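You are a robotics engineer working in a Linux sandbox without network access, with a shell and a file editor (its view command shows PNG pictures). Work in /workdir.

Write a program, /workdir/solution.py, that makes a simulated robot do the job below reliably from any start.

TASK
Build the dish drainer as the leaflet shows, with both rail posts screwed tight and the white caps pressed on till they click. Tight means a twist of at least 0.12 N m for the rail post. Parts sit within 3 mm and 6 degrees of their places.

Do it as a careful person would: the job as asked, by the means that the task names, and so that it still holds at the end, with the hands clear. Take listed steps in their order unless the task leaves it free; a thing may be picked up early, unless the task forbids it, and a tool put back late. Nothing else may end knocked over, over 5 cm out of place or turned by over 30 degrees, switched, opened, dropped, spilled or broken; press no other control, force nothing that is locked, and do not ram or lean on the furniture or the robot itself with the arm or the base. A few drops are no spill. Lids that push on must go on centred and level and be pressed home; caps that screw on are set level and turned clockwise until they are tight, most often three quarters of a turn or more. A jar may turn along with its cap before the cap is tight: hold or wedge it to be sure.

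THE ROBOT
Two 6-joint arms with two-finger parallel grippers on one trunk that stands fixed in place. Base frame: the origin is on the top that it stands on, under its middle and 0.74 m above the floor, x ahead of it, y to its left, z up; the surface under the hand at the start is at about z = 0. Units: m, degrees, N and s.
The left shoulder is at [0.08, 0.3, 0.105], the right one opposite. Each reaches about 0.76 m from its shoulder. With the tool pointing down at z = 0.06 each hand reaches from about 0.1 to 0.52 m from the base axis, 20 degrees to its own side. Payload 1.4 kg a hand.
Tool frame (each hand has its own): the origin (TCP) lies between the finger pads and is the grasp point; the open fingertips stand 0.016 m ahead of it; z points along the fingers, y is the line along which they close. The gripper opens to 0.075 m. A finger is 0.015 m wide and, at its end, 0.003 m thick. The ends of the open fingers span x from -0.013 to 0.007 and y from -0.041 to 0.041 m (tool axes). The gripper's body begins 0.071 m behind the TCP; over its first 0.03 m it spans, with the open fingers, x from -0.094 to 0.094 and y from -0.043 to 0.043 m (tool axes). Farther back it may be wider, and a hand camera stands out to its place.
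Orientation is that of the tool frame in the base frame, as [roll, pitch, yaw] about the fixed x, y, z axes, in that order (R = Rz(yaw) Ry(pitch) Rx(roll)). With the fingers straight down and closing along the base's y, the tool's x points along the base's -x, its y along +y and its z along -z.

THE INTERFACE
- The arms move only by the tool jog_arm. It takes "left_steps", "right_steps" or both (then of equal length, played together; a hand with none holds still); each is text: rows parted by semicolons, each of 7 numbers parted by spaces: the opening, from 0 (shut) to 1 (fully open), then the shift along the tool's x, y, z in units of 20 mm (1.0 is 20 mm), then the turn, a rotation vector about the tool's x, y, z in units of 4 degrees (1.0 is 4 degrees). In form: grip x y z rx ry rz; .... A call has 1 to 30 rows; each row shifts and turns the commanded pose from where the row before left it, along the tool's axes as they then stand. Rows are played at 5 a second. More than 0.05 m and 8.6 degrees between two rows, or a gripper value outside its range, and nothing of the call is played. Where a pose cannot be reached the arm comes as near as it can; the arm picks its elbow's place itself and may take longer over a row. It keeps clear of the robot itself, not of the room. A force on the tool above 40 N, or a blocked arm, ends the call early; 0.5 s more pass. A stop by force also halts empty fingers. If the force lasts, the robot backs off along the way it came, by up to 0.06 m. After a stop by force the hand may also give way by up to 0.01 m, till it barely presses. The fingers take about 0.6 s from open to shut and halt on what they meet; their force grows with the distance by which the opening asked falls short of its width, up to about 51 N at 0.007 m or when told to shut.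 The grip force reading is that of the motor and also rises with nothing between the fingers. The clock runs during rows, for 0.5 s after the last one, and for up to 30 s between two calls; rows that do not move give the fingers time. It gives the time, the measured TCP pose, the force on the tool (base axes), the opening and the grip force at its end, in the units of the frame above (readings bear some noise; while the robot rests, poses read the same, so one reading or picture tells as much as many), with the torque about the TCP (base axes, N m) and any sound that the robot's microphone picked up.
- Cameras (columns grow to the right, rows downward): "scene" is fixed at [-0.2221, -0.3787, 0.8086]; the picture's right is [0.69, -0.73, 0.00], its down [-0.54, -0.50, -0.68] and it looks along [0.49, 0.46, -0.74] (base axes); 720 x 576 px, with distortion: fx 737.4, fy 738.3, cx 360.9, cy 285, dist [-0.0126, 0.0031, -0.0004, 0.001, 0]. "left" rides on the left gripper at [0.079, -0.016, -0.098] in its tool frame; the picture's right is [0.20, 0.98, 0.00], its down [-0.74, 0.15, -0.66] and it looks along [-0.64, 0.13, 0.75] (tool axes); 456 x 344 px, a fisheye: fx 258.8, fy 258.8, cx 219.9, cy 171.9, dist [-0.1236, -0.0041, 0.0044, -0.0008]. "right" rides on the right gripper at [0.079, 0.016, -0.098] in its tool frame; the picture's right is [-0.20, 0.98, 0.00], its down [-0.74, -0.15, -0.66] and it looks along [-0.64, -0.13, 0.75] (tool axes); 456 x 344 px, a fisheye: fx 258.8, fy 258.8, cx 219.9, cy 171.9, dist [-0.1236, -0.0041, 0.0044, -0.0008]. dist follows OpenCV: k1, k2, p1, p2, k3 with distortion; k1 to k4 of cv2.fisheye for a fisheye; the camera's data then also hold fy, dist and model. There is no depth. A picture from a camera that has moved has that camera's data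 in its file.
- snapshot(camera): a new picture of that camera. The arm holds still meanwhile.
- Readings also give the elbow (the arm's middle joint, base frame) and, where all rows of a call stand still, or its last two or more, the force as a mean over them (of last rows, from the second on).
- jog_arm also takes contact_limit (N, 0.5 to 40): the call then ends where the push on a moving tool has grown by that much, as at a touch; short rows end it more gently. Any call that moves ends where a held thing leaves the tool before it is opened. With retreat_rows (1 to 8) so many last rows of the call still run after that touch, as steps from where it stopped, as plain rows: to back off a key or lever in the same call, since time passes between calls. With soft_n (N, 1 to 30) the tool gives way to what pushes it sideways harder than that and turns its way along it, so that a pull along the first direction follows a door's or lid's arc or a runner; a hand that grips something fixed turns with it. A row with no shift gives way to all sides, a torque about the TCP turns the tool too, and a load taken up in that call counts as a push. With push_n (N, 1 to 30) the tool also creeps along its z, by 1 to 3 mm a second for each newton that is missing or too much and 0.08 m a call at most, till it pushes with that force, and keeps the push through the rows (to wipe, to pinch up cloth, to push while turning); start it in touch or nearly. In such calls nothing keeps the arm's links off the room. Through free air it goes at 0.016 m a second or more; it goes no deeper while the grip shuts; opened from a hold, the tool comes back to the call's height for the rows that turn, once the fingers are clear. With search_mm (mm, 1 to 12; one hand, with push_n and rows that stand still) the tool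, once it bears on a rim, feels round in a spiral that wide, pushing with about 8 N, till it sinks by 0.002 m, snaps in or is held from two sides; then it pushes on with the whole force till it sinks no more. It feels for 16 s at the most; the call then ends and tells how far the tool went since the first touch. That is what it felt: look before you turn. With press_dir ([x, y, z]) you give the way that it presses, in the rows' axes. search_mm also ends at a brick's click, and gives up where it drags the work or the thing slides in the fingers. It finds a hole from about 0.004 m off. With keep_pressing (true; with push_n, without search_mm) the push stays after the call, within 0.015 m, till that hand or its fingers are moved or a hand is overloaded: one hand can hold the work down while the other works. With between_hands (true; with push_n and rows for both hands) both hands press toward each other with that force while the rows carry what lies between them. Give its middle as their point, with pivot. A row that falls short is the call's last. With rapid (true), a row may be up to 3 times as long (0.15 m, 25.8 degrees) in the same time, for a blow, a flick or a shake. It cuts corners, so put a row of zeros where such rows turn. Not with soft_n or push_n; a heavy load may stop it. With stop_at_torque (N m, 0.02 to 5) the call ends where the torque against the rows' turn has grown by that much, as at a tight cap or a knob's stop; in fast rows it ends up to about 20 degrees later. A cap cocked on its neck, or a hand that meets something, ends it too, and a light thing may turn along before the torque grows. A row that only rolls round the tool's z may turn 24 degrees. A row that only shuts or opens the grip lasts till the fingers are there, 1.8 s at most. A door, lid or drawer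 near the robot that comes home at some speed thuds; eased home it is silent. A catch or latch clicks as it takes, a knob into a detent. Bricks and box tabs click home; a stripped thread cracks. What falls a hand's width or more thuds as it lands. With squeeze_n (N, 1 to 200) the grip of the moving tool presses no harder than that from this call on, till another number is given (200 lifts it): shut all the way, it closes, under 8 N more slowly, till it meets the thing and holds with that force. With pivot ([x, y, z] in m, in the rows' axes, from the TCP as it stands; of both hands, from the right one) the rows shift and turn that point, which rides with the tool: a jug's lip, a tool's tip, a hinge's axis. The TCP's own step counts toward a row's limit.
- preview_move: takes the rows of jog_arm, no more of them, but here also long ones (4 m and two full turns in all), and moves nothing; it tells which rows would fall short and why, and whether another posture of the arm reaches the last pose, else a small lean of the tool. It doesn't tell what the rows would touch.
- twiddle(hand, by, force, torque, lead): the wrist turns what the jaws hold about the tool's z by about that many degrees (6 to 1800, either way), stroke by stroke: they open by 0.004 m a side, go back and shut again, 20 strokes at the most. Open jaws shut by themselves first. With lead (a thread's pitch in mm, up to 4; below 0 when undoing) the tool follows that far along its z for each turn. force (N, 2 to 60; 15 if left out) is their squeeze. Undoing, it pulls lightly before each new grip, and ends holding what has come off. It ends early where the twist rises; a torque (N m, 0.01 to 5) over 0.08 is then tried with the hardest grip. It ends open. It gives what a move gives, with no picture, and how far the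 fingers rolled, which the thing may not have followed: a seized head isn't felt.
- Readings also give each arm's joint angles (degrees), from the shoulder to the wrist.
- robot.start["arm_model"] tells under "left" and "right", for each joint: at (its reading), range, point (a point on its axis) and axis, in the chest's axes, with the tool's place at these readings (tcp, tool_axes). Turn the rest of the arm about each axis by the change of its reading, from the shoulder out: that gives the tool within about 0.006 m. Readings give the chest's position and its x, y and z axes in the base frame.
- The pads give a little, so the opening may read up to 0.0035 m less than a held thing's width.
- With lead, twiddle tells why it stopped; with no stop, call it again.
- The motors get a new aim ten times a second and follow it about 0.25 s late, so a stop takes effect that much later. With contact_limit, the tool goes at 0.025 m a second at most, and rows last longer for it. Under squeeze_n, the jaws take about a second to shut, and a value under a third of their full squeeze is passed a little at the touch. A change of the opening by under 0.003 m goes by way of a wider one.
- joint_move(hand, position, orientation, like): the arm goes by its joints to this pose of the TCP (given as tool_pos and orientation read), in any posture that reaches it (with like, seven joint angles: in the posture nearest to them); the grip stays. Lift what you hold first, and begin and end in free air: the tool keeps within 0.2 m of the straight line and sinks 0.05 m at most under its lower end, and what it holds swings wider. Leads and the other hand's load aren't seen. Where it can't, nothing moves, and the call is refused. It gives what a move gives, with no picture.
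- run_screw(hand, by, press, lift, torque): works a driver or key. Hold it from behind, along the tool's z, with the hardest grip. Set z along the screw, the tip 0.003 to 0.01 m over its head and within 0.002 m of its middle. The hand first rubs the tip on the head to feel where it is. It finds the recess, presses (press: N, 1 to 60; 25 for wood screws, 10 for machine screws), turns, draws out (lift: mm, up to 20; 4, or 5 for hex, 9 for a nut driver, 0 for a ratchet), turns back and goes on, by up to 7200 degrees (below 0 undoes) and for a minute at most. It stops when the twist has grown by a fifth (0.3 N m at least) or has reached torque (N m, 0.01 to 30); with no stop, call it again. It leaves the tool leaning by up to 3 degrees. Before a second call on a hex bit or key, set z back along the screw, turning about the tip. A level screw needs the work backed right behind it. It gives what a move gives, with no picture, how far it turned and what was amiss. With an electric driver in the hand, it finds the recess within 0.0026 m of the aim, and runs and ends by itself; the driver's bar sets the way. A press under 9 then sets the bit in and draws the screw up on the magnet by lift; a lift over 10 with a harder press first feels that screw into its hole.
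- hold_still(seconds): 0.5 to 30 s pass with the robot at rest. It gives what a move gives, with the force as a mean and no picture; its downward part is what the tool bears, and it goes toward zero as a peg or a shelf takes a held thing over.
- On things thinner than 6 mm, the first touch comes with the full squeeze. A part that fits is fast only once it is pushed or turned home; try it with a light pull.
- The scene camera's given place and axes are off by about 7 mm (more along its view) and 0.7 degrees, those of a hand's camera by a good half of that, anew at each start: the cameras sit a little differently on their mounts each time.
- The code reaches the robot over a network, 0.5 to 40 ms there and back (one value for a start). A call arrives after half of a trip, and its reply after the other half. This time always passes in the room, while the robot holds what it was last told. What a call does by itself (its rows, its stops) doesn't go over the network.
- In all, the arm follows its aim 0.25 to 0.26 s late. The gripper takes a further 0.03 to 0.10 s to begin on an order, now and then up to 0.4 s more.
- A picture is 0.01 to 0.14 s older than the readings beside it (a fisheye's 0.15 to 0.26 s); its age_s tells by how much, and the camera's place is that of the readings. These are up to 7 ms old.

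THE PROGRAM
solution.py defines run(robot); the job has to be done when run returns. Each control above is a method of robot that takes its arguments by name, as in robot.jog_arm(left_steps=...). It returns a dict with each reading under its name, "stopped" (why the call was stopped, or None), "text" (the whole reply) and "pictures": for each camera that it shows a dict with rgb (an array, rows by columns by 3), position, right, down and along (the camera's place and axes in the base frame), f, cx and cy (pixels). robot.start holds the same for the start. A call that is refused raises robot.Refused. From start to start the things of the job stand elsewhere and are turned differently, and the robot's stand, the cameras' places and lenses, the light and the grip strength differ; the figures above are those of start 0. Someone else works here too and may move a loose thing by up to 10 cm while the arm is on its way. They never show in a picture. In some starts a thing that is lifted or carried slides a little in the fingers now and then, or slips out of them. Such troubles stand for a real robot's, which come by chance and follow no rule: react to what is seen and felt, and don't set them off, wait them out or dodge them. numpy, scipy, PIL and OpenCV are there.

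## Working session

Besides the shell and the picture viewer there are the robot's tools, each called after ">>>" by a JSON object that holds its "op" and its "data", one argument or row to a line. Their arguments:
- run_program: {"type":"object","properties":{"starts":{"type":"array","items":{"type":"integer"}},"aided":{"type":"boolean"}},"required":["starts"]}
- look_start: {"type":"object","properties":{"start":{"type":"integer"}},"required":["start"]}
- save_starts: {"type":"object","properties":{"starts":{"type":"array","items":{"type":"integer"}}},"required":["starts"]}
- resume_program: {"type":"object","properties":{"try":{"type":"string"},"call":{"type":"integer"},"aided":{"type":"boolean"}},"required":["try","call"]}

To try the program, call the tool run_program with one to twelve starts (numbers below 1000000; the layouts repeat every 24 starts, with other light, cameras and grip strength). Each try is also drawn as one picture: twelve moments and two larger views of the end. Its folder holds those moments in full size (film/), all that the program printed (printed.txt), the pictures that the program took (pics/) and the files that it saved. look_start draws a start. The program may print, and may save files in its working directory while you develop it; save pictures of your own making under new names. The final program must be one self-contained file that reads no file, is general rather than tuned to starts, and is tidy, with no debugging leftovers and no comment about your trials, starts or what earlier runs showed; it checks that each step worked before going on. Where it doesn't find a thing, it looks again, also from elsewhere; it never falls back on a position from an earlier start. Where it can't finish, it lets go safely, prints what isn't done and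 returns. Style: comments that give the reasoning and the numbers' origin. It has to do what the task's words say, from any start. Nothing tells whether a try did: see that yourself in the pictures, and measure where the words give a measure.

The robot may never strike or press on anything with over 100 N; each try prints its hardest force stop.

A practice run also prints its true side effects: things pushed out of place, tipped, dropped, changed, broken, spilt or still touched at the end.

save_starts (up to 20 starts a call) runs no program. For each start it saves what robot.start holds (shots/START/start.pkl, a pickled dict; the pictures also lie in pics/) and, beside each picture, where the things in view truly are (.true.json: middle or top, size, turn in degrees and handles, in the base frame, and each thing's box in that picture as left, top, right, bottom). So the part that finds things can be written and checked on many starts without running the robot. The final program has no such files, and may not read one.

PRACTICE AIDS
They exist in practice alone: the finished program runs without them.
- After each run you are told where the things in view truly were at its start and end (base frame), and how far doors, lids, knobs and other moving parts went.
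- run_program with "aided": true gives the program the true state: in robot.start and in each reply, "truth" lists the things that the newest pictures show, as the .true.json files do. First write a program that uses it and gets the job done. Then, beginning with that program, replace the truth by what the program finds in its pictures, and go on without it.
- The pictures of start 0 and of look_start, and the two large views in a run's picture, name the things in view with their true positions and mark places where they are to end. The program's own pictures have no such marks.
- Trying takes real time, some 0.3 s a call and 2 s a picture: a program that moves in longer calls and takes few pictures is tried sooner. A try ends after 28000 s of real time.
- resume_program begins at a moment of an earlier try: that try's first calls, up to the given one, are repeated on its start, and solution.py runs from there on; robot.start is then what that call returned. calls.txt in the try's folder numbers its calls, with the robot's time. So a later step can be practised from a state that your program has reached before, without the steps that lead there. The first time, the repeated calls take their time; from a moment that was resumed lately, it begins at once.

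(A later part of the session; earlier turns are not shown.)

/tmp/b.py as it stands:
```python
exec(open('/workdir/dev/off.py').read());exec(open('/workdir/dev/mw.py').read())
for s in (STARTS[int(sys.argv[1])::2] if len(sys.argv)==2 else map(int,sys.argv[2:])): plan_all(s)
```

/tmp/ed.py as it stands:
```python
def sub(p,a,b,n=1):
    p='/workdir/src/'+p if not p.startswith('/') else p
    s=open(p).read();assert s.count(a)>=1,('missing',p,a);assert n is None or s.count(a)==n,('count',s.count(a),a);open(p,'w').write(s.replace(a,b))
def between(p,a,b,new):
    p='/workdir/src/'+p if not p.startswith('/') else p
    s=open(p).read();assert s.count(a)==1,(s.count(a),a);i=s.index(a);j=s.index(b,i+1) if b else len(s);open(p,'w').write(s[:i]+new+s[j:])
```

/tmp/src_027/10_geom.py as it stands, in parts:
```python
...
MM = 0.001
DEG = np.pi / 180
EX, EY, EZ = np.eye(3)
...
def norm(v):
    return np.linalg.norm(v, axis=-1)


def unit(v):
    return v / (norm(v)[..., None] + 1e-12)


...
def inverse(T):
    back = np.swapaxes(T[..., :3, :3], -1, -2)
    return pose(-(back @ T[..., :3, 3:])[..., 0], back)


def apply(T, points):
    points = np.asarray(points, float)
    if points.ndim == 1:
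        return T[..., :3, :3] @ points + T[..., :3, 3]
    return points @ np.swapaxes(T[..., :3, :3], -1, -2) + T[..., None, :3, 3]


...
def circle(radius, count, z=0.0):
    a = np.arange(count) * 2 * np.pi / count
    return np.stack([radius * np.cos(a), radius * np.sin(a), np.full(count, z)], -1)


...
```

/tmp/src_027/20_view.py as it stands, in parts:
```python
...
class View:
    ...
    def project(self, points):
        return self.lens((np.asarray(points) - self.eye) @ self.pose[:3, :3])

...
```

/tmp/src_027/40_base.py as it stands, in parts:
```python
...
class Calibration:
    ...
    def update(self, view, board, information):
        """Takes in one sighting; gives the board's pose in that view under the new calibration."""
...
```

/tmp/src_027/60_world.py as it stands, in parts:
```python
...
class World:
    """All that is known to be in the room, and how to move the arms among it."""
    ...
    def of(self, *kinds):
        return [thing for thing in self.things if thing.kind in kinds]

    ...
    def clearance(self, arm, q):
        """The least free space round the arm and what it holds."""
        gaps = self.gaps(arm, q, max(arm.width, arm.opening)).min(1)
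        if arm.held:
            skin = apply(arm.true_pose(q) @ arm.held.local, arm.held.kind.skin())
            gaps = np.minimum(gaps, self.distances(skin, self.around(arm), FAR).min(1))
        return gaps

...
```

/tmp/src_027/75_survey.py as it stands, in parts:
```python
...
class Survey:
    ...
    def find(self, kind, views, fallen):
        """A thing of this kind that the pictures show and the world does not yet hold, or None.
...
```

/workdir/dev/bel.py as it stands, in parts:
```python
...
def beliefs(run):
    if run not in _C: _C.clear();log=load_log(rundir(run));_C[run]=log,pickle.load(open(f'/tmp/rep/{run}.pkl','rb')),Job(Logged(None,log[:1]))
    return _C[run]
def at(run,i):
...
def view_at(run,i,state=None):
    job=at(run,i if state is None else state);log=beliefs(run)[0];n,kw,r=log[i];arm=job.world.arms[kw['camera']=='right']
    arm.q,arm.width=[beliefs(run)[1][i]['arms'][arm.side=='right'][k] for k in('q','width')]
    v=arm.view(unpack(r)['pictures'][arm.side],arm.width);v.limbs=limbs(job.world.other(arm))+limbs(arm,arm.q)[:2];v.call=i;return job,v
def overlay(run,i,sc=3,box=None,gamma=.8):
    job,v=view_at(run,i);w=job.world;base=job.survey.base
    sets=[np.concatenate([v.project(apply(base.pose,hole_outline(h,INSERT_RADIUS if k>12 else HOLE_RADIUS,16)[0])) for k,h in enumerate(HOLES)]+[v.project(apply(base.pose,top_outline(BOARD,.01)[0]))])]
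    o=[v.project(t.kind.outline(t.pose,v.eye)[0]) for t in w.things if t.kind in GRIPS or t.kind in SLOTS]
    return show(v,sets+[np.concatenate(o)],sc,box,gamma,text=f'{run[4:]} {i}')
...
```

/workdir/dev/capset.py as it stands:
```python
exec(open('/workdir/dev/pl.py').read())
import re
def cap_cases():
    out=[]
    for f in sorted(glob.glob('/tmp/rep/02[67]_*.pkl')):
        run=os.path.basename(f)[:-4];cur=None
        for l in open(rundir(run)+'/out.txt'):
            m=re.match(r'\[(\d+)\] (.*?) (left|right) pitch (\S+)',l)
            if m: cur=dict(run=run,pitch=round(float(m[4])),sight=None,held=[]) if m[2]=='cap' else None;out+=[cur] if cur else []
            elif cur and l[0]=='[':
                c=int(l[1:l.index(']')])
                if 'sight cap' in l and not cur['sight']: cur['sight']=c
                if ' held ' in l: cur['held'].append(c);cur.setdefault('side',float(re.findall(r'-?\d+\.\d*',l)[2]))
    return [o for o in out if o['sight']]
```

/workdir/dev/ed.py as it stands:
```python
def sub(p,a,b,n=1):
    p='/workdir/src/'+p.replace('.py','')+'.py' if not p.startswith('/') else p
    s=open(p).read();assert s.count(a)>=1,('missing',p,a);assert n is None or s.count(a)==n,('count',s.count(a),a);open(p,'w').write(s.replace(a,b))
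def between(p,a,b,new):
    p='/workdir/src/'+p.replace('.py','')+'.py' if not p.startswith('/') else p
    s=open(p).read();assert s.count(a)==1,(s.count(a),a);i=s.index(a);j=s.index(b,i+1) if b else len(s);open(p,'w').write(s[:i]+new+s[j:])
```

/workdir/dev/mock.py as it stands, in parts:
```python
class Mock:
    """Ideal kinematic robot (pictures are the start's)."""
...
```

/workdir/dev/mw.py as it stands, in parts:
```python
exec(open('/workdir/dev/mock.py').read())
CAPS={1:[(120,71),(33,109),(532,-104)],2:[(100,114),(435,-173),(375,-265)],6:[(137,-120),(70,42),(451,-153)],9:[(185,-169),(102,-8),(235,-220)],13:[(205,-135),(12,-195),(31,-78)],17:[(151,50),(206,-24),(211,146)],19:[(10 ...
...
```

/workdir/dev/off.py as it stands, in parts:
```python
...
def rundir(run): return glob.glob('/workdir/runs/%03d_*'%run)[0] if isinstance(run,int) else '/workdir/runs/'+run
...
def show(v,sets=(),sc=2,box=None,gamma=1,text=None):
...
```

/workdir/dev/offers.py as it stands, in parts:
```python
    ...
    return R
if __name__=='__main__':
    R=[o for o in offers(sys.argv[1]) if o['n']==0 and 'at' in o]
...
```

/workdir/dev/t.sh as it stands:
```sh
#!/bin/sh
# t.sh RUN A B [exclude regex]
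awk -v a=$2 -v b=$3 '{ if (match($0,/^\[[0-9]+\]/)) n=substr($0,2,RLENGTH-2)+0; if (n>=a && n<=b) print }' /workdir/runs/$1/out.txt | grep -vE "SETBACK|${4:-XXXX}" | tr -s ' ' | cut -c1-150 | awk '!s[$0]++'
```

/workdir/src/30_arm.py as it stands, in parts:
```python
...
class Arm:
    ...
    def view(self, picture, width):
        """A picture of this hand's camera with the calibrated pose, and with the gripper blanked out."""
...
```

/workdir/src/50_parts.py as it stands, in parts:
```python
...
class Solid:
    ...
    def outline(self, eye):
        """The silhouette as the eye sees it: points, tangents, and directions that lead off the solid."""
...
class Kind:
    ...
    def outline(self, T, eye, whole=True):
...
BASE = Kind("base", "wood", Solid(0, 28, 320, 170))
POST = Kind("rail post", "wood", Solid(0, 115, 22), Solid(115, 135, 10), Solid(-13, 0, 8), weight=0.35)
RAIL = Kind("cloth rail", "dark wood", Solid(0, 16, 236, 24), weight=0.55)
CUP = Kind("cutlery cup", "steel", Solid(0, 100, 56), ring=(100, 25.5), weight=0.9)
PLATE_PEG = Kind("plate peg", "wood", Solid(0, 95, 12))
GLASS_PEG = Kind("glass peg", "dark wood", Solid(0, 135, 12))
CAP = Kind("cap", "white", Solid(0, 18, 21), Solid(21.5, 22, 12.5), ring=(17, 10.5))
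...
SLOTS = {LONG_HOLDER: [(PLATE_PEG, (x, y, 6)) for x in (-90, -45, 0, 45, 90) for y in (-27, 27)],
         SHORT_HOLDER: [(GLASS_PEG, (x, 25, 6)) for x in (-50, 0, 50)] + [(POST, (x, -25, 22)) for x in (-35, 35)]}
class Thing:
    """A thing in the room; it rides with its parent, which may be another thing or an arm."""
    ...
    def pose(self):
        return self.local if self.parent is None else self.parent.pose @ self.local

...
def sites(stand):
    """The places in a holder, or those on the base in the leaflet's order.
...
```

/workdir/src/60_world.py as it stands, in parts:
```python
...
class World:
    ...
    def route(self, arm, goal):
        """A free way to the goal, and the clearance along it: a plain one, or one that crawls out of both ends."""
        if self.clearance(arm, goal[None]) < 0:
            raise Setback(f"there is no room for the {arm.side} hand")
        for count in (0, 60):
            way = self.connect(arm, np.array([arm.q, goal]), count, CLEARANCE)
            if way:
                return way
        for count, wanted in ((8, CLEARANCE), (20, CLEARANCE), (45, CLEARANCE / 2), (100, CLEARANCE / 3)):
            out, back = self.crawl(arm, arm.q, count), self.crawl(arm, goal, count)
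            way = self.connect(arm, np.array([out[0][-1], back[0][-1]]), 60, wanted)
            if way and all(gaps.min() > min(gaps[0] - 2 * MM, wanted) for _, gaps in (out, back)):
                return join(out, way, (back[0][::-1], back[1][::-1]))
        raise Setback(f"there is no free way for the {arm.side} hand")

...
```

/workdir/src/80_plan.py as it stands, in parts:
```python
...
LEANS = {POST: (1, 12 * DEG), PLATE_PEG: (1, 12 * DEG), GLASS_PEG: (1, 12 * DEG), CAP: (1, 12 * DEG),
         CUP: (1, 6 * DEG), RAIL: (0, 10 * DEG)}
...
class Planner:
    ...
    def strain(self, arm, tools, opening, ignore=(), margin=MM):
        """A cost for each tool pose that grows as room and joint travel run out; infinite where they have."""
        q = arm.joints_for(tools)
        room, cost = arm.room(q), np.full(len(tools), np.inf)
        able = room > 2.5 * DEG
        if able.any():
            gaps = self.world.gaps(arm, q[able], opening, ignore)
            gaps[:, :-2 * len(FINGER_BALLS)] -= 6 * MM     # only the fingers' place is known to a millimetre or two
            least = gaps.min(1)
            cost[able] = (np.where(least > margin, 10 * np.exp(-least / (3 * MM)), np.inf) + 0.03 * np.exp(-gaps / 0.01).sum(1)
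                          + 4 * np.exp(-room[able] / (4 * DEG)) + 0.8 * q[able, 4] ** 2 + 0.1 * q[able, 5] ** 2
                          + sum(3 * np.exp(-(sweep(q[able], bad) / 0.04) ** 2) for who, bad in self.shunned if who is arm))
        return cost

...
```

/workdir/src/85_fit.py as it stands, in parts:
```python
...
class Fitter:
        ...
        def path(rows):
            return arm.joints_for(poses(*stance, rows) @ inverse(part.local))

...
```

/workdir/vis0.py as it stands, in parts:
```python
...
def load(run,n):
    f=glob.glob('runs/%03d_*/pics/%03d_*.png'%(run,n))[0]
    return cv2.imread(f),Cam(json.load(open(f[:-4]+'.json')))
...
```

```bash
cd /workdir && python3 - <<'E'
exec(open('dev/ed.py').read())
sub('80_plan','''        room, cost = arm.room(q), np.full(len(tools), np.inf)
''','''        # A nearly straight elbow needs many degrees for each further millimetre of reach.
        room = np.minimum(arm.room(q), 0.4 * (q[:, 2] - arm.limits[2, 0] - 8 * DEG))
        cost = np.full(len(tools), np.inf)
''')
sub('60_world','if self.clearance(arm, goal[None]) < 0:','if np.isnan(goal).any() or self.clearance(arm, goal[None]) < 0:')
E
(OMP_NUM_THREADS=1 python3 /tmp/b.py 0 > /tmp/b0.txt 2>&1 & OMP_NUM_THREADS=1 python3 /tmp/b.py 1 > /tmp/b1.txt 2>&1; wait); cat /tmp/b0.txt /tmp/b1.txt | python3 -c "
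import sys,re
for l in sys.stdin:
    w=l.split();print(w[0],*[x for x in w[1:-1] if 'FAIL' in x or x.count(':')>1 or any(int(c)>=6 for c in re.findall(r'/(\d+)',x))])"; dev/t.sh 027_start13 380 760 'settle|base|end|at \[|gripped|held|offer' | cut -c1-140
```

```text
0 po:R26@82/4:L26@82/2
2 po:R26@82/5:L26@82/2
4 po:R26@82/4:L26@82/2
6 po:R26@82/4:L18@97/2 ra:L-22@50/6
8 ra:L-30@-25/6
10 ra:L-30@-100/11
12 po:R26@82/4:L26@82/2
14 po:R26@82/4:L26@82/2 ra:L-30@-75/6
16 ra:L-30@-75/7
19 po:R26@82/4:L18@97/2 p:L58@66/7:L2@52/2
22 g:L50@119/8
1 ra:L-30@-50/6 p:L58@66/7:L10@52/1
3
5 po:R26@82/4:L26@82/2
7 po:R26@82/5:L26@82/2 ra:L-30@0/6
9 po:R58@52/4:L26@82/2
11 po:R26@82/4:L26@82/2 ran:L-30@50/11
13 g:R34@102/6 ca:L-14@10/6 can:R-14@10/14:L26@10/3
15 po:R26@82/4:L26@82/2
17 po:R26@82/4:L26@82/2 ran:L-22@-25/10
20 po:R26@82/4:L18@97/2
23 g:R18@85/7:L-30@119/5
[380] plate peg left pitch -6.00 cost 3.17 [295.31 285.92 53.78] to [292.21 6.7 57.5 ] t 772.50
[384] sight holder of the plate pegs 0.86 [293.12 315.07 11.47] [-2.35 2.16] [-0.04 0.02]
[384] sight plate peg 0.92 [293.11 287.83 54.19] [ 0.04 -0.17] [ 0.09 -0.07]
[400] pressed 6.00 [5.62 9.47 9.19] [0.18 0.79] [0.2 0.5 9.1] False
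[401] pressed 15.00 [6.29 9.67 9.28] [-0.78 0.61] [2.4 0.3 5.9] False
[402] pressed 22.00 [5.86 8.75 9.15] [-0.9 0.45] [2. 0.3 7.8] False
[414] pressed 6.00 [4.77 5.56 8.8 ] [0.15 0.77] [-0.6 1.8 8.1] False
[415] pressed 15.00 [5.4 5.86 9.18] [-0.54 0.64] [2.3 0.4 7.1] False
[416] pressed 21.10 [5.04 4.43 8.96] [-0.75 0.67] [ 3. -1.4 6.6] False
[427] pressed 6.00 [ 6.58 12.59 6.02] [-0.38 0.64] [ 2.9 -1.7 5.5] False
[428] pressed 15.00 [ 6.41 12.46 5.48] [-0.33 0.36] [ 3.9 -1.2 5.7] False
[429] pressed 19.72 [ 6.99 12.63 5.32] [-0.91 0.04] [ 2.7 -0.9 6. ] False
[433] seated 0.47 [-0. 0. 0.99] [-0.12 0.05]
[445] seated 0.46 [ 0.01 -0. 2.17] [-0.11 0.09]
Setback: the plate peg is not seen to sit in its place.
[445] locate plate peg [292.3 5.78 57.5 ]
[459] sight plate peg 0.49 [286.09 5.1 57.06] [ 0.4 -0.18] [-7.83 -0.11]
[459] guess plate peg 0.48 0.86 [294.17 341.09 47.9 ] [0. 0. 1.]
[461] plate peg left pitch -14.00 cost 3.07 [203.22 342.51 53.9 ] to [292.19 5.38 57.5 ] t 880.20
solution.py:1792: UserWarning: Gimbal lock detected. Setting third angle to zero since it is not possible to uniquely determine all angles.
 self.world.go(arm, arm.joints_for(shift(z=clear_above(part, planned)) @ planned), carry.opening)
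[464] sight holder of the plate pegs 0.85 [293.73 313.61 10.94] [ 0.59 -1.45] [0.07 0.01]
[464] sight plate peg 0.92 [203.78 340.32 53.84] [-0.33 -0.65] [ 0.29 -0.15]
[479] pressed 6.00 [1.43 1.01 1.31] [0.01 0.38] [ 3.4 -2.2 4.1] False
[483] seated 0.77 [-0. -0. 0.36] [-0.05 -0.01]
[484] plate peg left pitch -6.00 cost 2.82 [338.64 286.38 53.39] to [293.01 45.72 57.5 ] t 961.70
[487] sight holder of the plate pegs 0.82 [293.34 315.05 10.98] [-0.38 1.44] [ 0.01 -0.01]
[487] sight plate peg 0.89 [339. 287.77 53.81] [ 0.38 -0.13] [ 0.38 -0.1 ]
[502] pressed 6.00 [ 4.17 6.24 11.96] [0.08 0.96] [ 2.3 1.4 13.1] False
[503] pressed 15.00 [ 4.96 6.7 12.1 ] [-0.84 0.92] [1.2 0.2 9.4] False
[504] pressed 22.00 [ 4.39 6.26 11.97] [-1.34 0.58] [1.5 0.5 9. ] False
[513] pressed 6.00 [ 0.7 1.39 -1.71] [-0.06 0.18] [ 3.1 -3. 2.3] False
[517] seated 0.77 [-0. 0.01 -0.42] [-0.09 0.15]
[518] plate peg left pitch 2.00 cost 2.81 [248.39 342.1 53.5 ] to [292.7 85.89 57.5 ] t 1019.20
[521] sight holder of the plate pegs 0.91 [294.98 315.36 10.61] [1.66 0.31] [-0.08 0. ]
[521] sight plate peg 0.89 [249.67 342.54 52.97] [-0.43 0.05] [-0.11 -0.26]
[536] pressed 6.00 [6.68 4.08 1.81] [-0.08 0.12] [ 0.4 -0.7 6.8] False
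[540] seated 0.30 [0. 0. 0.91] [0.07 0.02]
[552] seated 0.42 [-0.01 0.01 0.7 ] [-0.13 0.06]
[552] locate plate peg [291.9 86. 57.5]
[565] sight plate peg 0.50 [290.58 85.28 57.51] [-1.2 -0.36] [-0.28 -0.1 ]
[565] guess plate peg 0.52 0.93 [383.39 281.03 47.5 ] [-0. 0. 1.]
[566] plate peg left pitch 2.00 cost 2.75 [340.13 342.02 53.17] to [292.01 85.72 57.5 ] t 1101.40
[569] sight holder of the plate pegs 0.86 [294.15 314.17 11.04] [-0.85 -1.19] [-0. -0.]
[569] sight plate peg 0.79 [338.77 341.03 53.26] [-0.29 0.05] [-0.13 -0.21]
[587] pressed 6.00 [ 6.27 1.2 16.17] [-0.62 1.17] [-0.3 0. 15.5] False
[588] pressed 15.00 [ 6.51 1.25 16.51] [-1.34 1.21] [ 1.1 2.1 11.8] False
[589] pressed 22.00 [ 6.47 1.08 16.59] [-1.66 0.78] [ 0.8 0.9 12.5] False
[598] pressed 6.00 [1.31 1.17 0.51] [-0.22 0.08] [ 1.8 -1.9 2.8] False
[602] seated 0.78 [-0.01 0.01 -0.6 ] [-0.14 0.17]
[603] plate peg left pitch 26.00 cost 1.35 [384.16 341.12 53.54] to [363.29 -74.01 57.5 ] t 1161.00
[606] sight holder of the plate pegs 0.64 [294.99 315.41 11.03] [0.84 1.24] [-0.01 -0.01]
[606] sight plate peg 0.92 [384.85 341.49 53.6 ] [-0.19 -0.43] [-0.09 -0.14]
[618] pressed 6.00 [-0.39 -0.4 1.92] [-0.31 0.33] [ 2.3 -1.2 2. ] False
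[622] seated 0.90 [0. 0. 0.13] [-0.07 0.19]
[623] plate peg left pitch 26.00 cost 13.48 [295.1 342.41 53.53] to [363.07 -33.54 57.5 ] t 1194.30
[626] sight holder of the plate pegs 0.70 [293.53 313.78 11.71] [-1.44 -1.63] [-0.09 -0.04]
[626] sight plate peg nan [293.44 340.75 54.23] [0. 0.] [-0.09 -0.04]
Setback: the plate peg does not show where it was.
[626] locate plate peg [293.44 340.75 54.23]
[641] sight holder of the plate pegs 0.81 [292.75 314.59 10.99] [-0.8 0.8] [0. 0.]
[641] sight holder of the plate pegs 0.79 [292.75 314.56 10.99] [ 0. -0.03] [-0. -0.]
[641] sight plate peg nan [293. 341.56 53.49] [0. 0.] [-0. -0.]
[641] guess plate peg 0.60 0.77 [225.56 28.43 47.54] [-0.01 -0. 1. ]
[643] plate peg left pitch -30.00 cost 6.91 [225.56 28.43 47.54] to [363.07 -33.54 57.5 ] t 1230.90
[647] sight plate peg nan [225.56 28.43 47.54] [0. 0.] [-0.31 -0.02]
[647] locate plate peg [225.56 28.43 47.54]
solution.py:1178: UserWarning: Gimbal lock detected. Setting third angle to zero since it is not possible to uniquely determine all angles.
 self.world.go(arm, stances.pop(sweep(np.array(stances), arm.q).argmin()), LOOK_OPENING)
[663] sight plate peg 0.52 [216.03 26.13 47.59] [-9.49 -2.27] [-0.35 -0.06]
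[663] guess plate peg 0.50 0.81 [ 327.77 -181.39 47.56] [ 0. -0. 1.]
[665] plate peg left pitch 26.00 cost 1.37 [294.17 341.09 47.9 ] to [363.07 -33.54 57.5 ] t 1288.00
[668] sight plate peg 0.69 [300.67 344.78 48.36] [6.44 3.78] [ 0.13 -0.08]
[684] pressed 6.00 [-0.64 5.38 12.24] [-0.46 0.6 ] [ 0.7 1.4 11.5] False
[685] pressed 15.00 [-1.02 3.91 12.96] [-0.82 1. ] [ 2.2 -0.8 6.6] False
[686] pressed 22.00 [-0.85 3.22 12.94] [-1. 0.89] [ 1.5 -0.2 7.9] False
[697] pressed 6.00 [-2.23 -2.91 -1.77] [0.16 0.02] [ 1.2 -0.6 7. ] False
[701] seated 0.78 [-0.01 -0.01 3.05] [-0.03 -0.17]
[711] seated 0.84 [ 0.02 -0.01 0.08] [-0.11 0.25]
[713] plate peg left pitch 18.00 cost 14.48 [382.49 286.71 53.49] to [362.37 5.91 57.5 ] t 1362.90
[717] sight holder of the plate pegs 0.85 [294.45 313.43 11.13] [ 1.7 -1.13] [-0.01 0.02]
[717] sight plate peg 0.88 [384.06 285.82 53.62] [-0.08 0.01] [-0.15 0. ]
[728] pressed 6.00 [-0.07 -0.26 0.7 ] [-0.23 0.27] [ 2.9 -1.5 4.6] False
[732] seated 0.82 [-0.01 -0.01 -0.49] [0.1 0.05]
[733] plate peg left pitch 18.00 cost 1.59 [383.39 281.03 47.5 ] to [362.11 46.02 57.5 ] t 1418.50
[736] sight plate peg 0.00 [383.92 278.46 47.5 ] [ 0.52 -2.57] [-0. 0.]
[736] locate plate peg [383.39 281.03 47.5 ]
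[750] sight plate peg 0.00 [383.39 281.03 47.5 ] [0. 0.] [-0. 0.]
[750] guess plate peg 0.48 0.85 [245.55 166.95 47.49] [0. 0. 1.]
[752] plate peg left pitch -62.00 cost 36.92 [245.55 166.95 47.49] to [249.25 286.76 53.63] t 1446.80
[756] sight plate peg 0.46 [253.35 163.35 47.57] [ 7.77 -3.61] [0.05 0.04]
[760] no plan [inf, inf, inf, inf] [0.7, 1.0]
Setback: no grasp brings the plate peg to its place.
[760] GAVE UP plate peg
Setback: there is no free way for the left hand.
[760] no plan [inf, inf, inf, inf] [0.3, 1.0]
[760] END missing 2 1485.30
real 2004 cpu 134
```

```bash
cd /workdir && dev/t.sh 027_start13 388 429 'settle|base|pressed (15|2)' | cut -c1-120; dev/t.sh 027_start13 466 536 'settle|base|pressed (15|2)|sight|gripp' | cut -c1-120
```

```text
[388] gripped 10.70 56.40
[392] held 0.82 [-8.37 2.75 0.08] [ 0. 0.05 -1.97]
[392] offer side 1 (-5, 0) give [-2.65 -1.1 3.43] [ 7.42 11.41] lever 89.43 K [0.16 0.05 0.43]
[397] end [-5.51 -0.07 -1.58] [12.01 -0.09] [ 0.64 -4.97 0.8 ]
[398] end [13.88 0.69 -7.83] [ 9.67 -0.15] [-1.71 3.21 0.5 ]
[399] end [11.27 1.14 -8.17] [-1.85 0.17] [ 0.91 -3.29 5.3 ]
[400] pressed 6.00 [5.62 9.47 9.19] [0.18 0.79] [0.2 0.5 9.1] False
[406] held 0.77 [-0.25 4.13 0.12] [ 0. 0.06 -4.02]
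[406] offer side 1 (-8, 0) give [-2.7 -1.1 3.53] [ 7.31 11.14] lever 89.75 K [0.16 0.05 0.42]
[411] end [-7.7 0.77 -2.36] [11.78 0.01] [ 0.46 -0.29 2.3 ]
[412] end [ 8.87 -0.09 -8.09] [10.81 -0.08] [-2. 3.61 0. ]
[413] end [ 7.5 -0.98 -8.3 ] [-1.29 0.59] [ 3.24 -3.45 6.5 ]
[414] pressed 6.00 [4.77 5.56 8.8 ] [0.15 0.77] [-0.6 1.8 8.1] False
[420] held 0.70 [-3.6 2.3 0.1] [-0. 0.06 -1.9 ]
[420] offer side 1 (-6, 1.5) give [-2.95 -1.01 3.8 ] [ 7.1 10.85] lever 93.30 K [0.18 0.05 0.42]
[424] end [-6.49 1.86 -1.45] [11.96 -0.03] [ 0.84 -0.13 0.9 ]
[425] end [ 15.53 3.3 -11.6 ] [ 9.32 -0.55] [-1.97 4.25 -0.1 ]
[426] end [ 13.13 2.39 -11.9 ] [-2.29 -0.15] [ 3.05 -3.35 4.9 ]
[427] pressed 6.00 [ 6.58 12.59 6.02] [-0.38 0.64] [ 2.9 -1.7 5.5] False
[429] pressed 19.72 [ 6.99 12.63 5.32] [-0.91 0.04] [ 2.7 -0.9 6. ] False
[466] at [-0.47 -0.17 0.97] tips 44.35 [ 0.3 -0.8 1.1]
[472] held 0.84 [ 1.29 -0.54 0.04] [ 0. 0.03 -0.48]
[472] offer side 1 (-5, 0) give [-2.32 -1. 3.73] [5.19 8.26] lever 51.77 K [0.19 0.06 0.4 ]
[476] end [-4.92 -0.26 1.32] [12.37 0.19] [ 0.94 -1.29 2.2 ]
[477] end [ 3.9 -0.3 -3.07] [11. 0.07] [-5.38 4. 2. ]
[478] end [ 1.49 0.25 -16.1 ] [-0.88 -0.46] [-0.52 -5.07 0.8 ]
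[479] pressed 6.00 [1.43 1.01 1.31] [0.01 0.38] [ 3.4 -2.2 4.1] False
[483] seated 0.77 [-0. -0. 0.36] [-0.05 -0.01]
[484] plate peg left pitch -6.00 cost 2.82 [338.64 286.38 53.39] to [293.01 45.72 57.5 ] t 961.70
[489] at [ 1.06 0.04 -0.28] tips 57.27 [0.5 0. 1.1]
[494] held 0.78 [-4.83 1.93 0.06] [ 0. 0.04 -1.93]
[494] offer side 1 (-5, 0) give [-2.22 -0.59 2.99] [6.84 9.78] lever 70.57 K [0.16 0.05 0.46]
[499] end [-4.76 -1.32 1.11] [11.85 0.32] [ 1.98 -2.87 1.4 ]
[500] end [10.29 3.37 -4.91] [10.18 -0.82] [-4.03 4.05 -0.2 ]
[501] end [ 7.53 2.08 -5.28] [-1.48 0.03] [ 2.31 -2.22 7.7 ]
[502] pressed 6.00 [ 4.17 6.24 11.96] [0.08 0.96] [ 2.3 1.4 13.1] False
[508] held 0.84 [0.62 2.31 0.11] [ 0. 0.07 -3.17]
[508] offer side 1 (-8, 0) give [-2.35 -0.88 3.14] [6.26 9.96] lever 69.94 K [0.18 0.06 0.47]
[510] end [-7.65 -0.04 -1.51] [11.77 0.17] [-0.4 0.21 0.8 ]
[511] end [ 2.91 1.56 -6.99] [11.67 -0.39] [-5.23 4.37 -0.8 ]
[512] end [ 1.08 0.78 -17.1 ] [-0.49 -0.44] [-0.75 -4.61 2.1 ]
[513] pressed 6.00 [ 0.7 1.39 -1.71] [-0.06 0.18] [ 3.1 -3. 2.3] False
[517] seated 0.77 [-0. 0.01 -0.42] [-0.09 0.15]
[518] plate peg left pitch 2.00 cost 2.81 [248.39 342.1 53.5 ] to [292.7 85.89 57.5 ] t 1019.20
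[523] at [-0.49 0.12 0.84] tips 72.56 [-1.6 0.9 0.3]
[528] held 0.83 [-14.04 4.35 0.11] [ 0. 0.06 -2.53]
[528] offer side 1 (-5, 0) give [-2.03 -0.42 2.39] [ 9.29 11.32] lever 95.10 K [0.13 0.04 0.53]
[533] end [-5.41 0.02 -3.41] [12.09 -0.14] [ 2.87 -3.62 1.3 ]
[534] end [ 18. 0.96 -10.51] [ 9.25 -0.61] [-3.21 3.24 -1. ]
[535] end [ 6.78 0.01 -15.41] [-1.2 -0.37] [ 2.74 -2.85 2.2 ]
[536] pressed 6.00 [6.68 4.08 1.81] [-0.08 0.12] [ 0.4 -0.7 6.8] False
```

```bash
cd /workdir && cat > /tmp/c.py <<'E'
exec(open('/workdir/dev/pl.py').read())
import re
cs=[int(l[1:l.index(']')]) for l in open('runs/027_start13/out.txt') if '   held ' in l];cs=[c for c in cs if 385<c<540];print(cs)
ims=[overlay('027_start13',c,2,(130,40,330,300),.8) for c in cs[:3]+[433,cs[-1],540]]
cv2.imwrite('v/m.png',np.vstack([np.hstack(ims[k:k+3]) for k in (0,3)]))
E
python3 /tmp/c.py
```

```text
[392, 406, 420, 472, 494, 508, 528]
```

View /workdir/v/m.png

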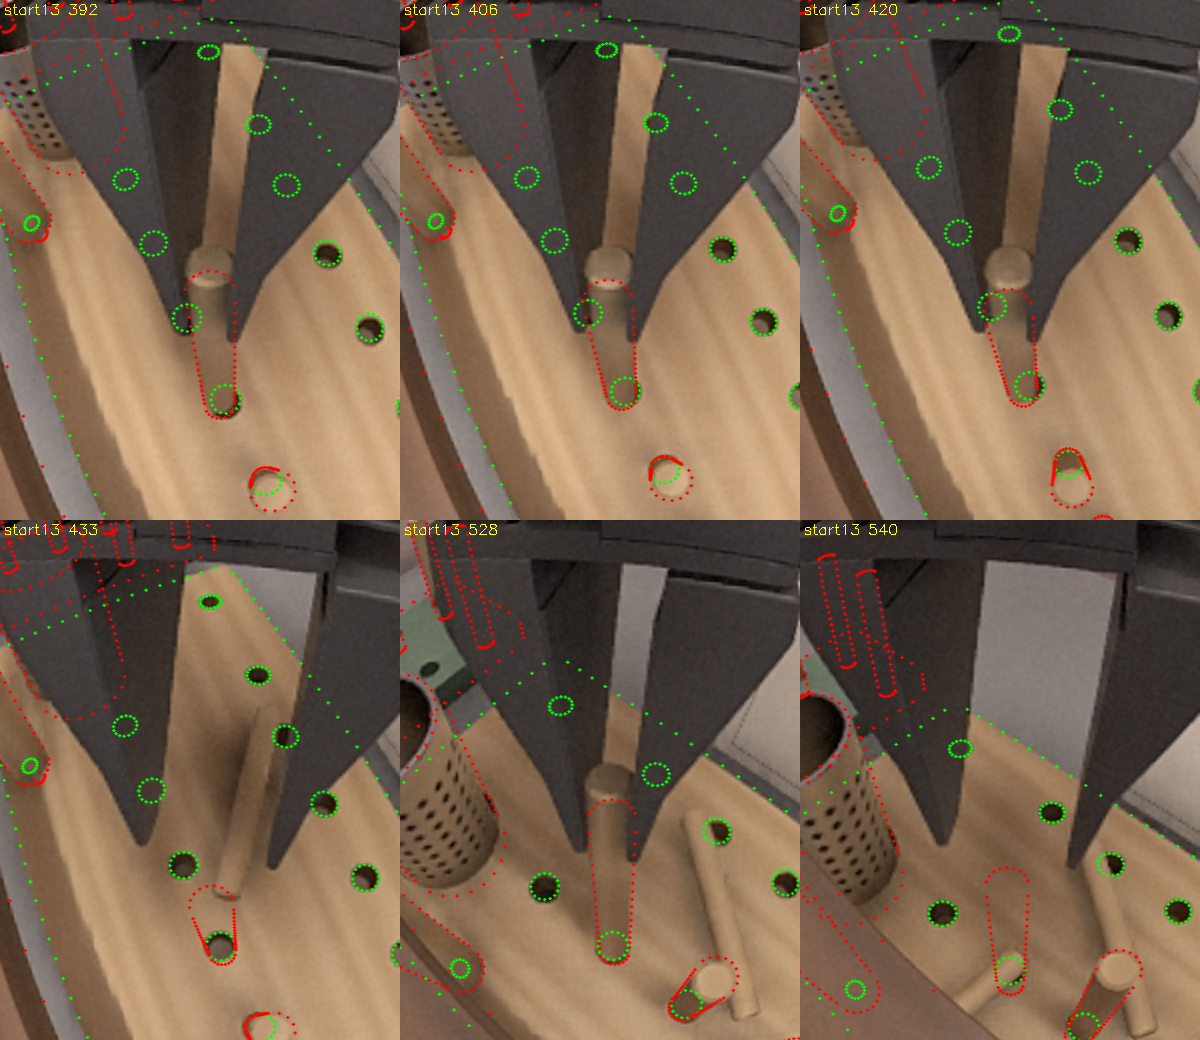

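```bash
cd /workdir && cat dev/heldset.py dev/hs.py | cut -c1-260
```

```text
# python3 dev/heldset.py RUN... : replays with the run's own solution.py, dumps held-part cases to /tmp/held/RUN.pkl
import sys,os,io,contextlib
os.makedirs('/tmp/held',exist_ok=True)
for run_ in sys.argv[1:]:
    g={'__name__':'x'};exec(open(f'/workdir/runs/{run_}/solution.py').read(),g);np=g['np']
    log=g['load_log']('/workdir/runs/'+run_);cases=[];F=g['Fitter'];old=F.see_held;oldtake=F.take;first={}
    def take(s,c):
        r=oldtake(s,c);first['l']=c.part.local.copy();first['n']=0;return r
    def see(s,arm,view,*a):
        p=arm.held;before=p.local.copy();r=old(s,arm,view,*a);i=len(g['ROBOT'][-1].log)-1
        cases.append(dict(run=run_,call=i,kind=p.kind.name,side=arm.side,pic=log[i][2]['pictures'][arm.side],truth=log[i][2].get('truth'),vpose=view.pose,open=view.open,tool=arm.pose,before=before,after=p.local.copy(),first=first['l'],n=first['n'],base=s.surve
        return r
    F.see_held=see;F.take=take
    with contextlib.redirect_stdout(io.StringIO()):
        try: g['main'](g['Logged'](None,log))
        except g['End']: pass
        except AssertionError as e: print('diverged',e,file=sys.stderr)
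    g['pickle'].dump(cases,open(f'/tmp/held/{run_}.pkl','wb'));print(run_,len(cases))
exec(open('/workdir/dev/off.py').read())
KINDS={k.name:k for k in (POST,RAIL,CUP,PLATE_PEG,GLASS_PEG,CAP)}
def cases(maxn=5):
    for f in sorted(glob.glob('/tmp/held/*.pkl')):
        for c in pickle.load(open(f,'rb')):
            if c['n']>maxn: continue
            v=View(dict(c['pic'],rgb=cv2.imdecode(c['pic']['rgb'],1)[...,::-1]));v.pose=c['vpose'];v.open=c['open'];v.limbs=[];c['view']=v;k=c['k']=KINDS[c['kind']]
            m=apply(c['tool']@c['before'],k.middle);ts=[t for t in c['truth'] or [] if t['name']==c['kind'] and norm(np.array(t['centre'])-m)<0.03]
            c['tilt']=min(ts,key=lambda t:norm(np.array(t['centre'])-m))['tilt'] if ts else np.nan
            yield c
def tilt(c,local): return np.arccos((c['tool']@local)[2,2])/DEG
```

```bash
cd /workdir && cat > dev/heldset.py <<'E'
exec(open('/workdir/dev/pl.py').read())
import re
D=[]
for f in sorted(glob.glob('/tmp/rep/'+sys.argv[1]+'.pkl')):
    run=os.path.basename(f)[:-4];cur=None;out=[]
    if run.endswith('start20'): continue
    for l in open(rundir(run)+'/out.txt'):
        if l[0]!='[': continue
        c=int(l[1:l.index(']')]);v=[float(x) for x in re.findall(r'-?\d+\.\d*',l)]
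        if ' gripped ' in l: cur=dict(run=run,held=[],ends=[],pressed=[],seated=[]);out.append(cur)
        elif cur:
            for k,w in (('held','  held '),('ends','  end '),('pressed',' pressed '),('pressed',' started '),('seated',' seated ')):
                if w in l: cur[k].append((c,v))
    for o in out:
        if not o['held'] or not o['ends']: continue
        c=o['held'][0][0];job=at(run,c-1);p=[a for a in job.world.arms if a.held][0].held;local=p.local.copy();kind=p.kind
        if kind is CAP: continue
        job,v=view_at(run,c);a=v.arm;T=a.pose;fit=a.held.local.copy();site=job.site;side=a.side;width=a.width
        holes=[apply(h.pose,circle(h.kind.solids[-1].half[0]+.4*MM,24,h.kind.low+h.depth)) for s in job.world.of(BASE,*SLOTS) for h in sites(s) if h.kind not in(CAP,RAIL)]
        d=dict(name='%s %d'%(run[2]+'/'+run[9:],c),kind=kind.name,pic=beliefs(run)[0][c][2]['pictures'][side],arm={k:getattr(a,k) for k in('q','error','mount','width','side')},tool=T,local=local,fit=fit,holes=holes,n=len(o['held']),site=site)
        d['land']=at(run,o['ends'][0][0]).world.arms[side=='right'].pose
        if len(o['held'])==1 and o['pressed'] and (not o['seated'] or o['seated'][-1][1][0]>.55): d['home']=at(run,o['pressed'][-1][0]).world.arms[side=='right'].pose
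        D.append(d)
pickle.dump(D,open('/tmp/held.pkl','wb'));print(len(D))
E
python3 dev/heldset.py '02[67]_*'; cat > dev/hs.py <<'E'
exec(open('/workdir/dev/off.py').read());exec(open('/workdir/dev/mock.py').read())
KINDS={k.name:k for k in (POST,RAIL,CUP,PLATE_PEG,GLASS_PEG,CAP)};D=pickle.load(open('/tmp/held.pkl','rb'));W=World(Mock(0))
DEPTH={POST:.013,RAIL:.02,CUP:.018,PLATE_PEG:.018,GLASS_PEG:.018}
def err(d,local):
    k=KINDS[d['kind']];e=apply(local,k.low*EZ);rim=apply(d['site'],(k.low+DEPTH[k])*EZ)
    land=(apply(d['land'],e)-rim)[2]-k.half[1]*np.sin(LEANS[k][1])*(k is not RAIL)*(.4 if k is POST else 1)
    if 'home' not in d: return np.array([land,np.nan,np.nan])*1000
    g=apply(d['home'],e)-apply(d['site'],k.low*EZ);y=d['home'][:3,1];return np.array([land,g@unit(np.cross(y,EZ)),g@y])*1000
def pitch(d): h=inverse(d['local']);return np.arctan2(h[0,2],-h[2,2])/DEG
def report(name,L):
    E=np.array([err(d,l) for d,l in zip(D,L)]);P=np.array([pitch(d) for d in D]);K=np.array([d['kind'] for d in D]);peg=np.char.find(K,'peg')>=0;print(name)
    for t,m in (('peg<15',peg&(P<15)),('peg15-38',peg&(P>=15)&(P<38)),('peg>38',peg&(P>=38)),('post',K=='rail post'),('cup',K=='cutlery cup'),('rail',K=='cloth rail')):
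        print('  %-9s'%t,m.sum(),'mean',np.nanmean(E[m],0),'sd',np.nanstd(E[m],0),'max',np.nanmax(np.abs(E[m]-np.nanmedian(E[m],0)),0))
    return E
def setup(d):
    arm=W.arms[d['arm']['side']=='right'];arm.__dict__.update(d['arm']);arm.held=Thing(KINDS[d['kind']],arm.pose@d['local'],arm)
    v=arm.view(dict(d['pic'],rgb=cv2.imdecode(d['pic']['rgb'],1)[...,::-1]),arm.width);C=arm.pose@inverse(d['tool'])
    for h in d['holes']: cv2.polylines(v.open,[np.round(v.project(apply(C,h))).astype(np.int32)],True,0,2)
    return arm,v
if __name__=='__main__' and len(sys.argv)>1:
    report('grasp',[d['local'] for d in D]);report('fit',[d['fit'] for d in D])
E
python3 dev/hs.py 1
```

```text
317
grasp
  peg<15    28 mean [ 0.01 -0.33 -0.04] sd [3.29 1.58 0.63] max [11.33  5.6   1.46]
  peg15-38  103 mean [-2.52 -0.81 -0.09] sd [1.3  2.12 0.87] max [ 6.1  15.17  2.98]
  peg>38    102 mean [-2.18 -1.66 -0.28] sd [1.39 2.07 0.9 ] max [6.49 6.75 1.84]
  post      48 mean [-3.15 -4.59 -2.11] sd [0.94 3.18 1.84] max [2.19 8.32 3.84]
  cup       18 mean [-6.16 -0.51  0.54] sd [1.65 1.76 1.22] max [4.23 4.4  3.09]
  rail      18 mean [-0.01 -0.02 -0.35] sd [1.33 2.42 1.32] max [3.23 6.53 3.06]
fit
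  peg<15    28 mean [-0.59  1.03 -0.  ] sd [2.38 1.56 0.62] max [9.58 5.27 1.44]
  peg15-38  103 mean [-1.07  0.4  -0.05] sd [1.39 1.89 0.92] max [ 5.22 14.48  3.15]
  peg>38    102 mean [-1.23 -1.32 -0.22] sd [1.48 1.96 0.9 ] max [5.37 5.86 1.9 ]
  post      48 mean [-1.42 -3.79 -1.98] sd [0.95 2.58 1.94] max [2.09 8.21 3.93]
  cup       18 mean [-4.1  -0.23  0.53] sd [1.17 1.22 1.18] max [3.3  2.46 2.87]
  rail      18 mean [ 0.41 -0.57 -0.34] sd [1.38 1.49 1.33] max [4.23 4.18 3.1 ]
```

```bash
cd /workdir && cat > /tmp/c.py <<'E'
exec(open('/workdir/dev/hs.py').read())
ims=[]
for d in D:
    a,b=err(d,d['local']),err(d,d['fit']);k=KINDS[d['kind']];dl=apply(inverse(d['local'])@d['fit'],k.low*EZ)-k.low*EZ
    if 'peg' in d['kind'] and (abs(a[0]+2)>4 or abs(b[0]+1)>4 or abs(a[1])>6 or abs(b[1])>6) or norm(dl)>.007:
        print(d['name'],d['kind'],round(pitch(d)),a,b,dl*1000,d['n']);arm,v=setup(d);o=[v.project(k.outline(arm.pose@l,v.eye)[0]) for l in(d['local'],d['fit'])];m=(o[0].min(0)+o[0].max(0))/2
        ims.append(show(v,o,2,np.r_[m-[37,100],m+[39,102]],.8,d['name'])[:400,:150])
ims+=[ims[0]*0]*(-len(ims)%8)
cv2.imwrite('v/m.png',np.vstack([np.hstack(ims[k:k+8]) for k in range(0,len(ims),8)][:3]))
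E
python3 /tmp/c.py
```

```text
6/1 354 plate peg 42 [-7.12  0.87  1.46] [-4.77  1.16  1.52] [0.32 0.07 2.34] 1
6/1 479 plate peg 50 [-8.6  -4.03 -2.05] [-5.95 -1.51 -2.06] [ 2.56 -0.01  2.15] 1
6/1 579 plate peg 50 [-0.97 -2.78  0.68] [-6.44 -1.12  0.62] [ 1.65 -0.06 -5.23] 1
6/1 612 glass peg 17 [-7.19  0.35  0.01] [-6.24  1.27  0.08] [0.93 0.08 0.79] 1
6/1 637 glass peg 25 [-8.48  1.84 -2.82] [-5.99  1.03 -2.66] [-0.75  0.16  2.71] 1
6/22 425 plate peg 41 [-6.62  0.05 -0.44] [-5.73  2.95 -0.33] [2.89 0.12 0.4 ] 1
6/22 604 glass peg -38 [4.1 nan nan] [4.14  nan  nan] [0.91 0.   0.24] 4
6/4 406 plate peg 42 [-2.02 -6.12 -0.87] [-0.44 -4.27 -0.76] [1.82 0.11 1.26] 1
6/5 473 plate peg 50 [ 2.97 -1.23  0.51] [-0.13 -2.02  0.52] [-0.83  0.   -3.  ] 1
6/6 399 plate peg 50 [-2.01 -3.57  0.04] [-2.35 -7.15  0.08] [-3.55  0.04  0.61] 1
7/13 392 plate peg -6 [5.96  nan  nan] [-2.83   nan   nan] [ 2.75  0.08 -8.37] 3
7/13 494 plate peg -6 [5.01  nan  nan] [-0.14   nan   nan] [ 1.93  0.06 -4.83] 2
7/13 528 plate peg 2 [10.03   nan   nan] [-4.66   nan   nan] [  4.35   0.11 -14.04] 1
7/13 579 plate peg 2 [7.75  nan  nan] [8.74  nan  nan] [-0.29  0.    0.96] 2
7/23 671 glass peg 18 [ -5.56 -15.8    0.85] [ -4.39 -13.71   0.51] [ 2.08 -0.34  0.79] 1
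7/3 78 rail post 34 [-4.46  2.53 -0.19] [ 0.32 -2.74  0.48] [-5.18  0.67  6.19] 1
```

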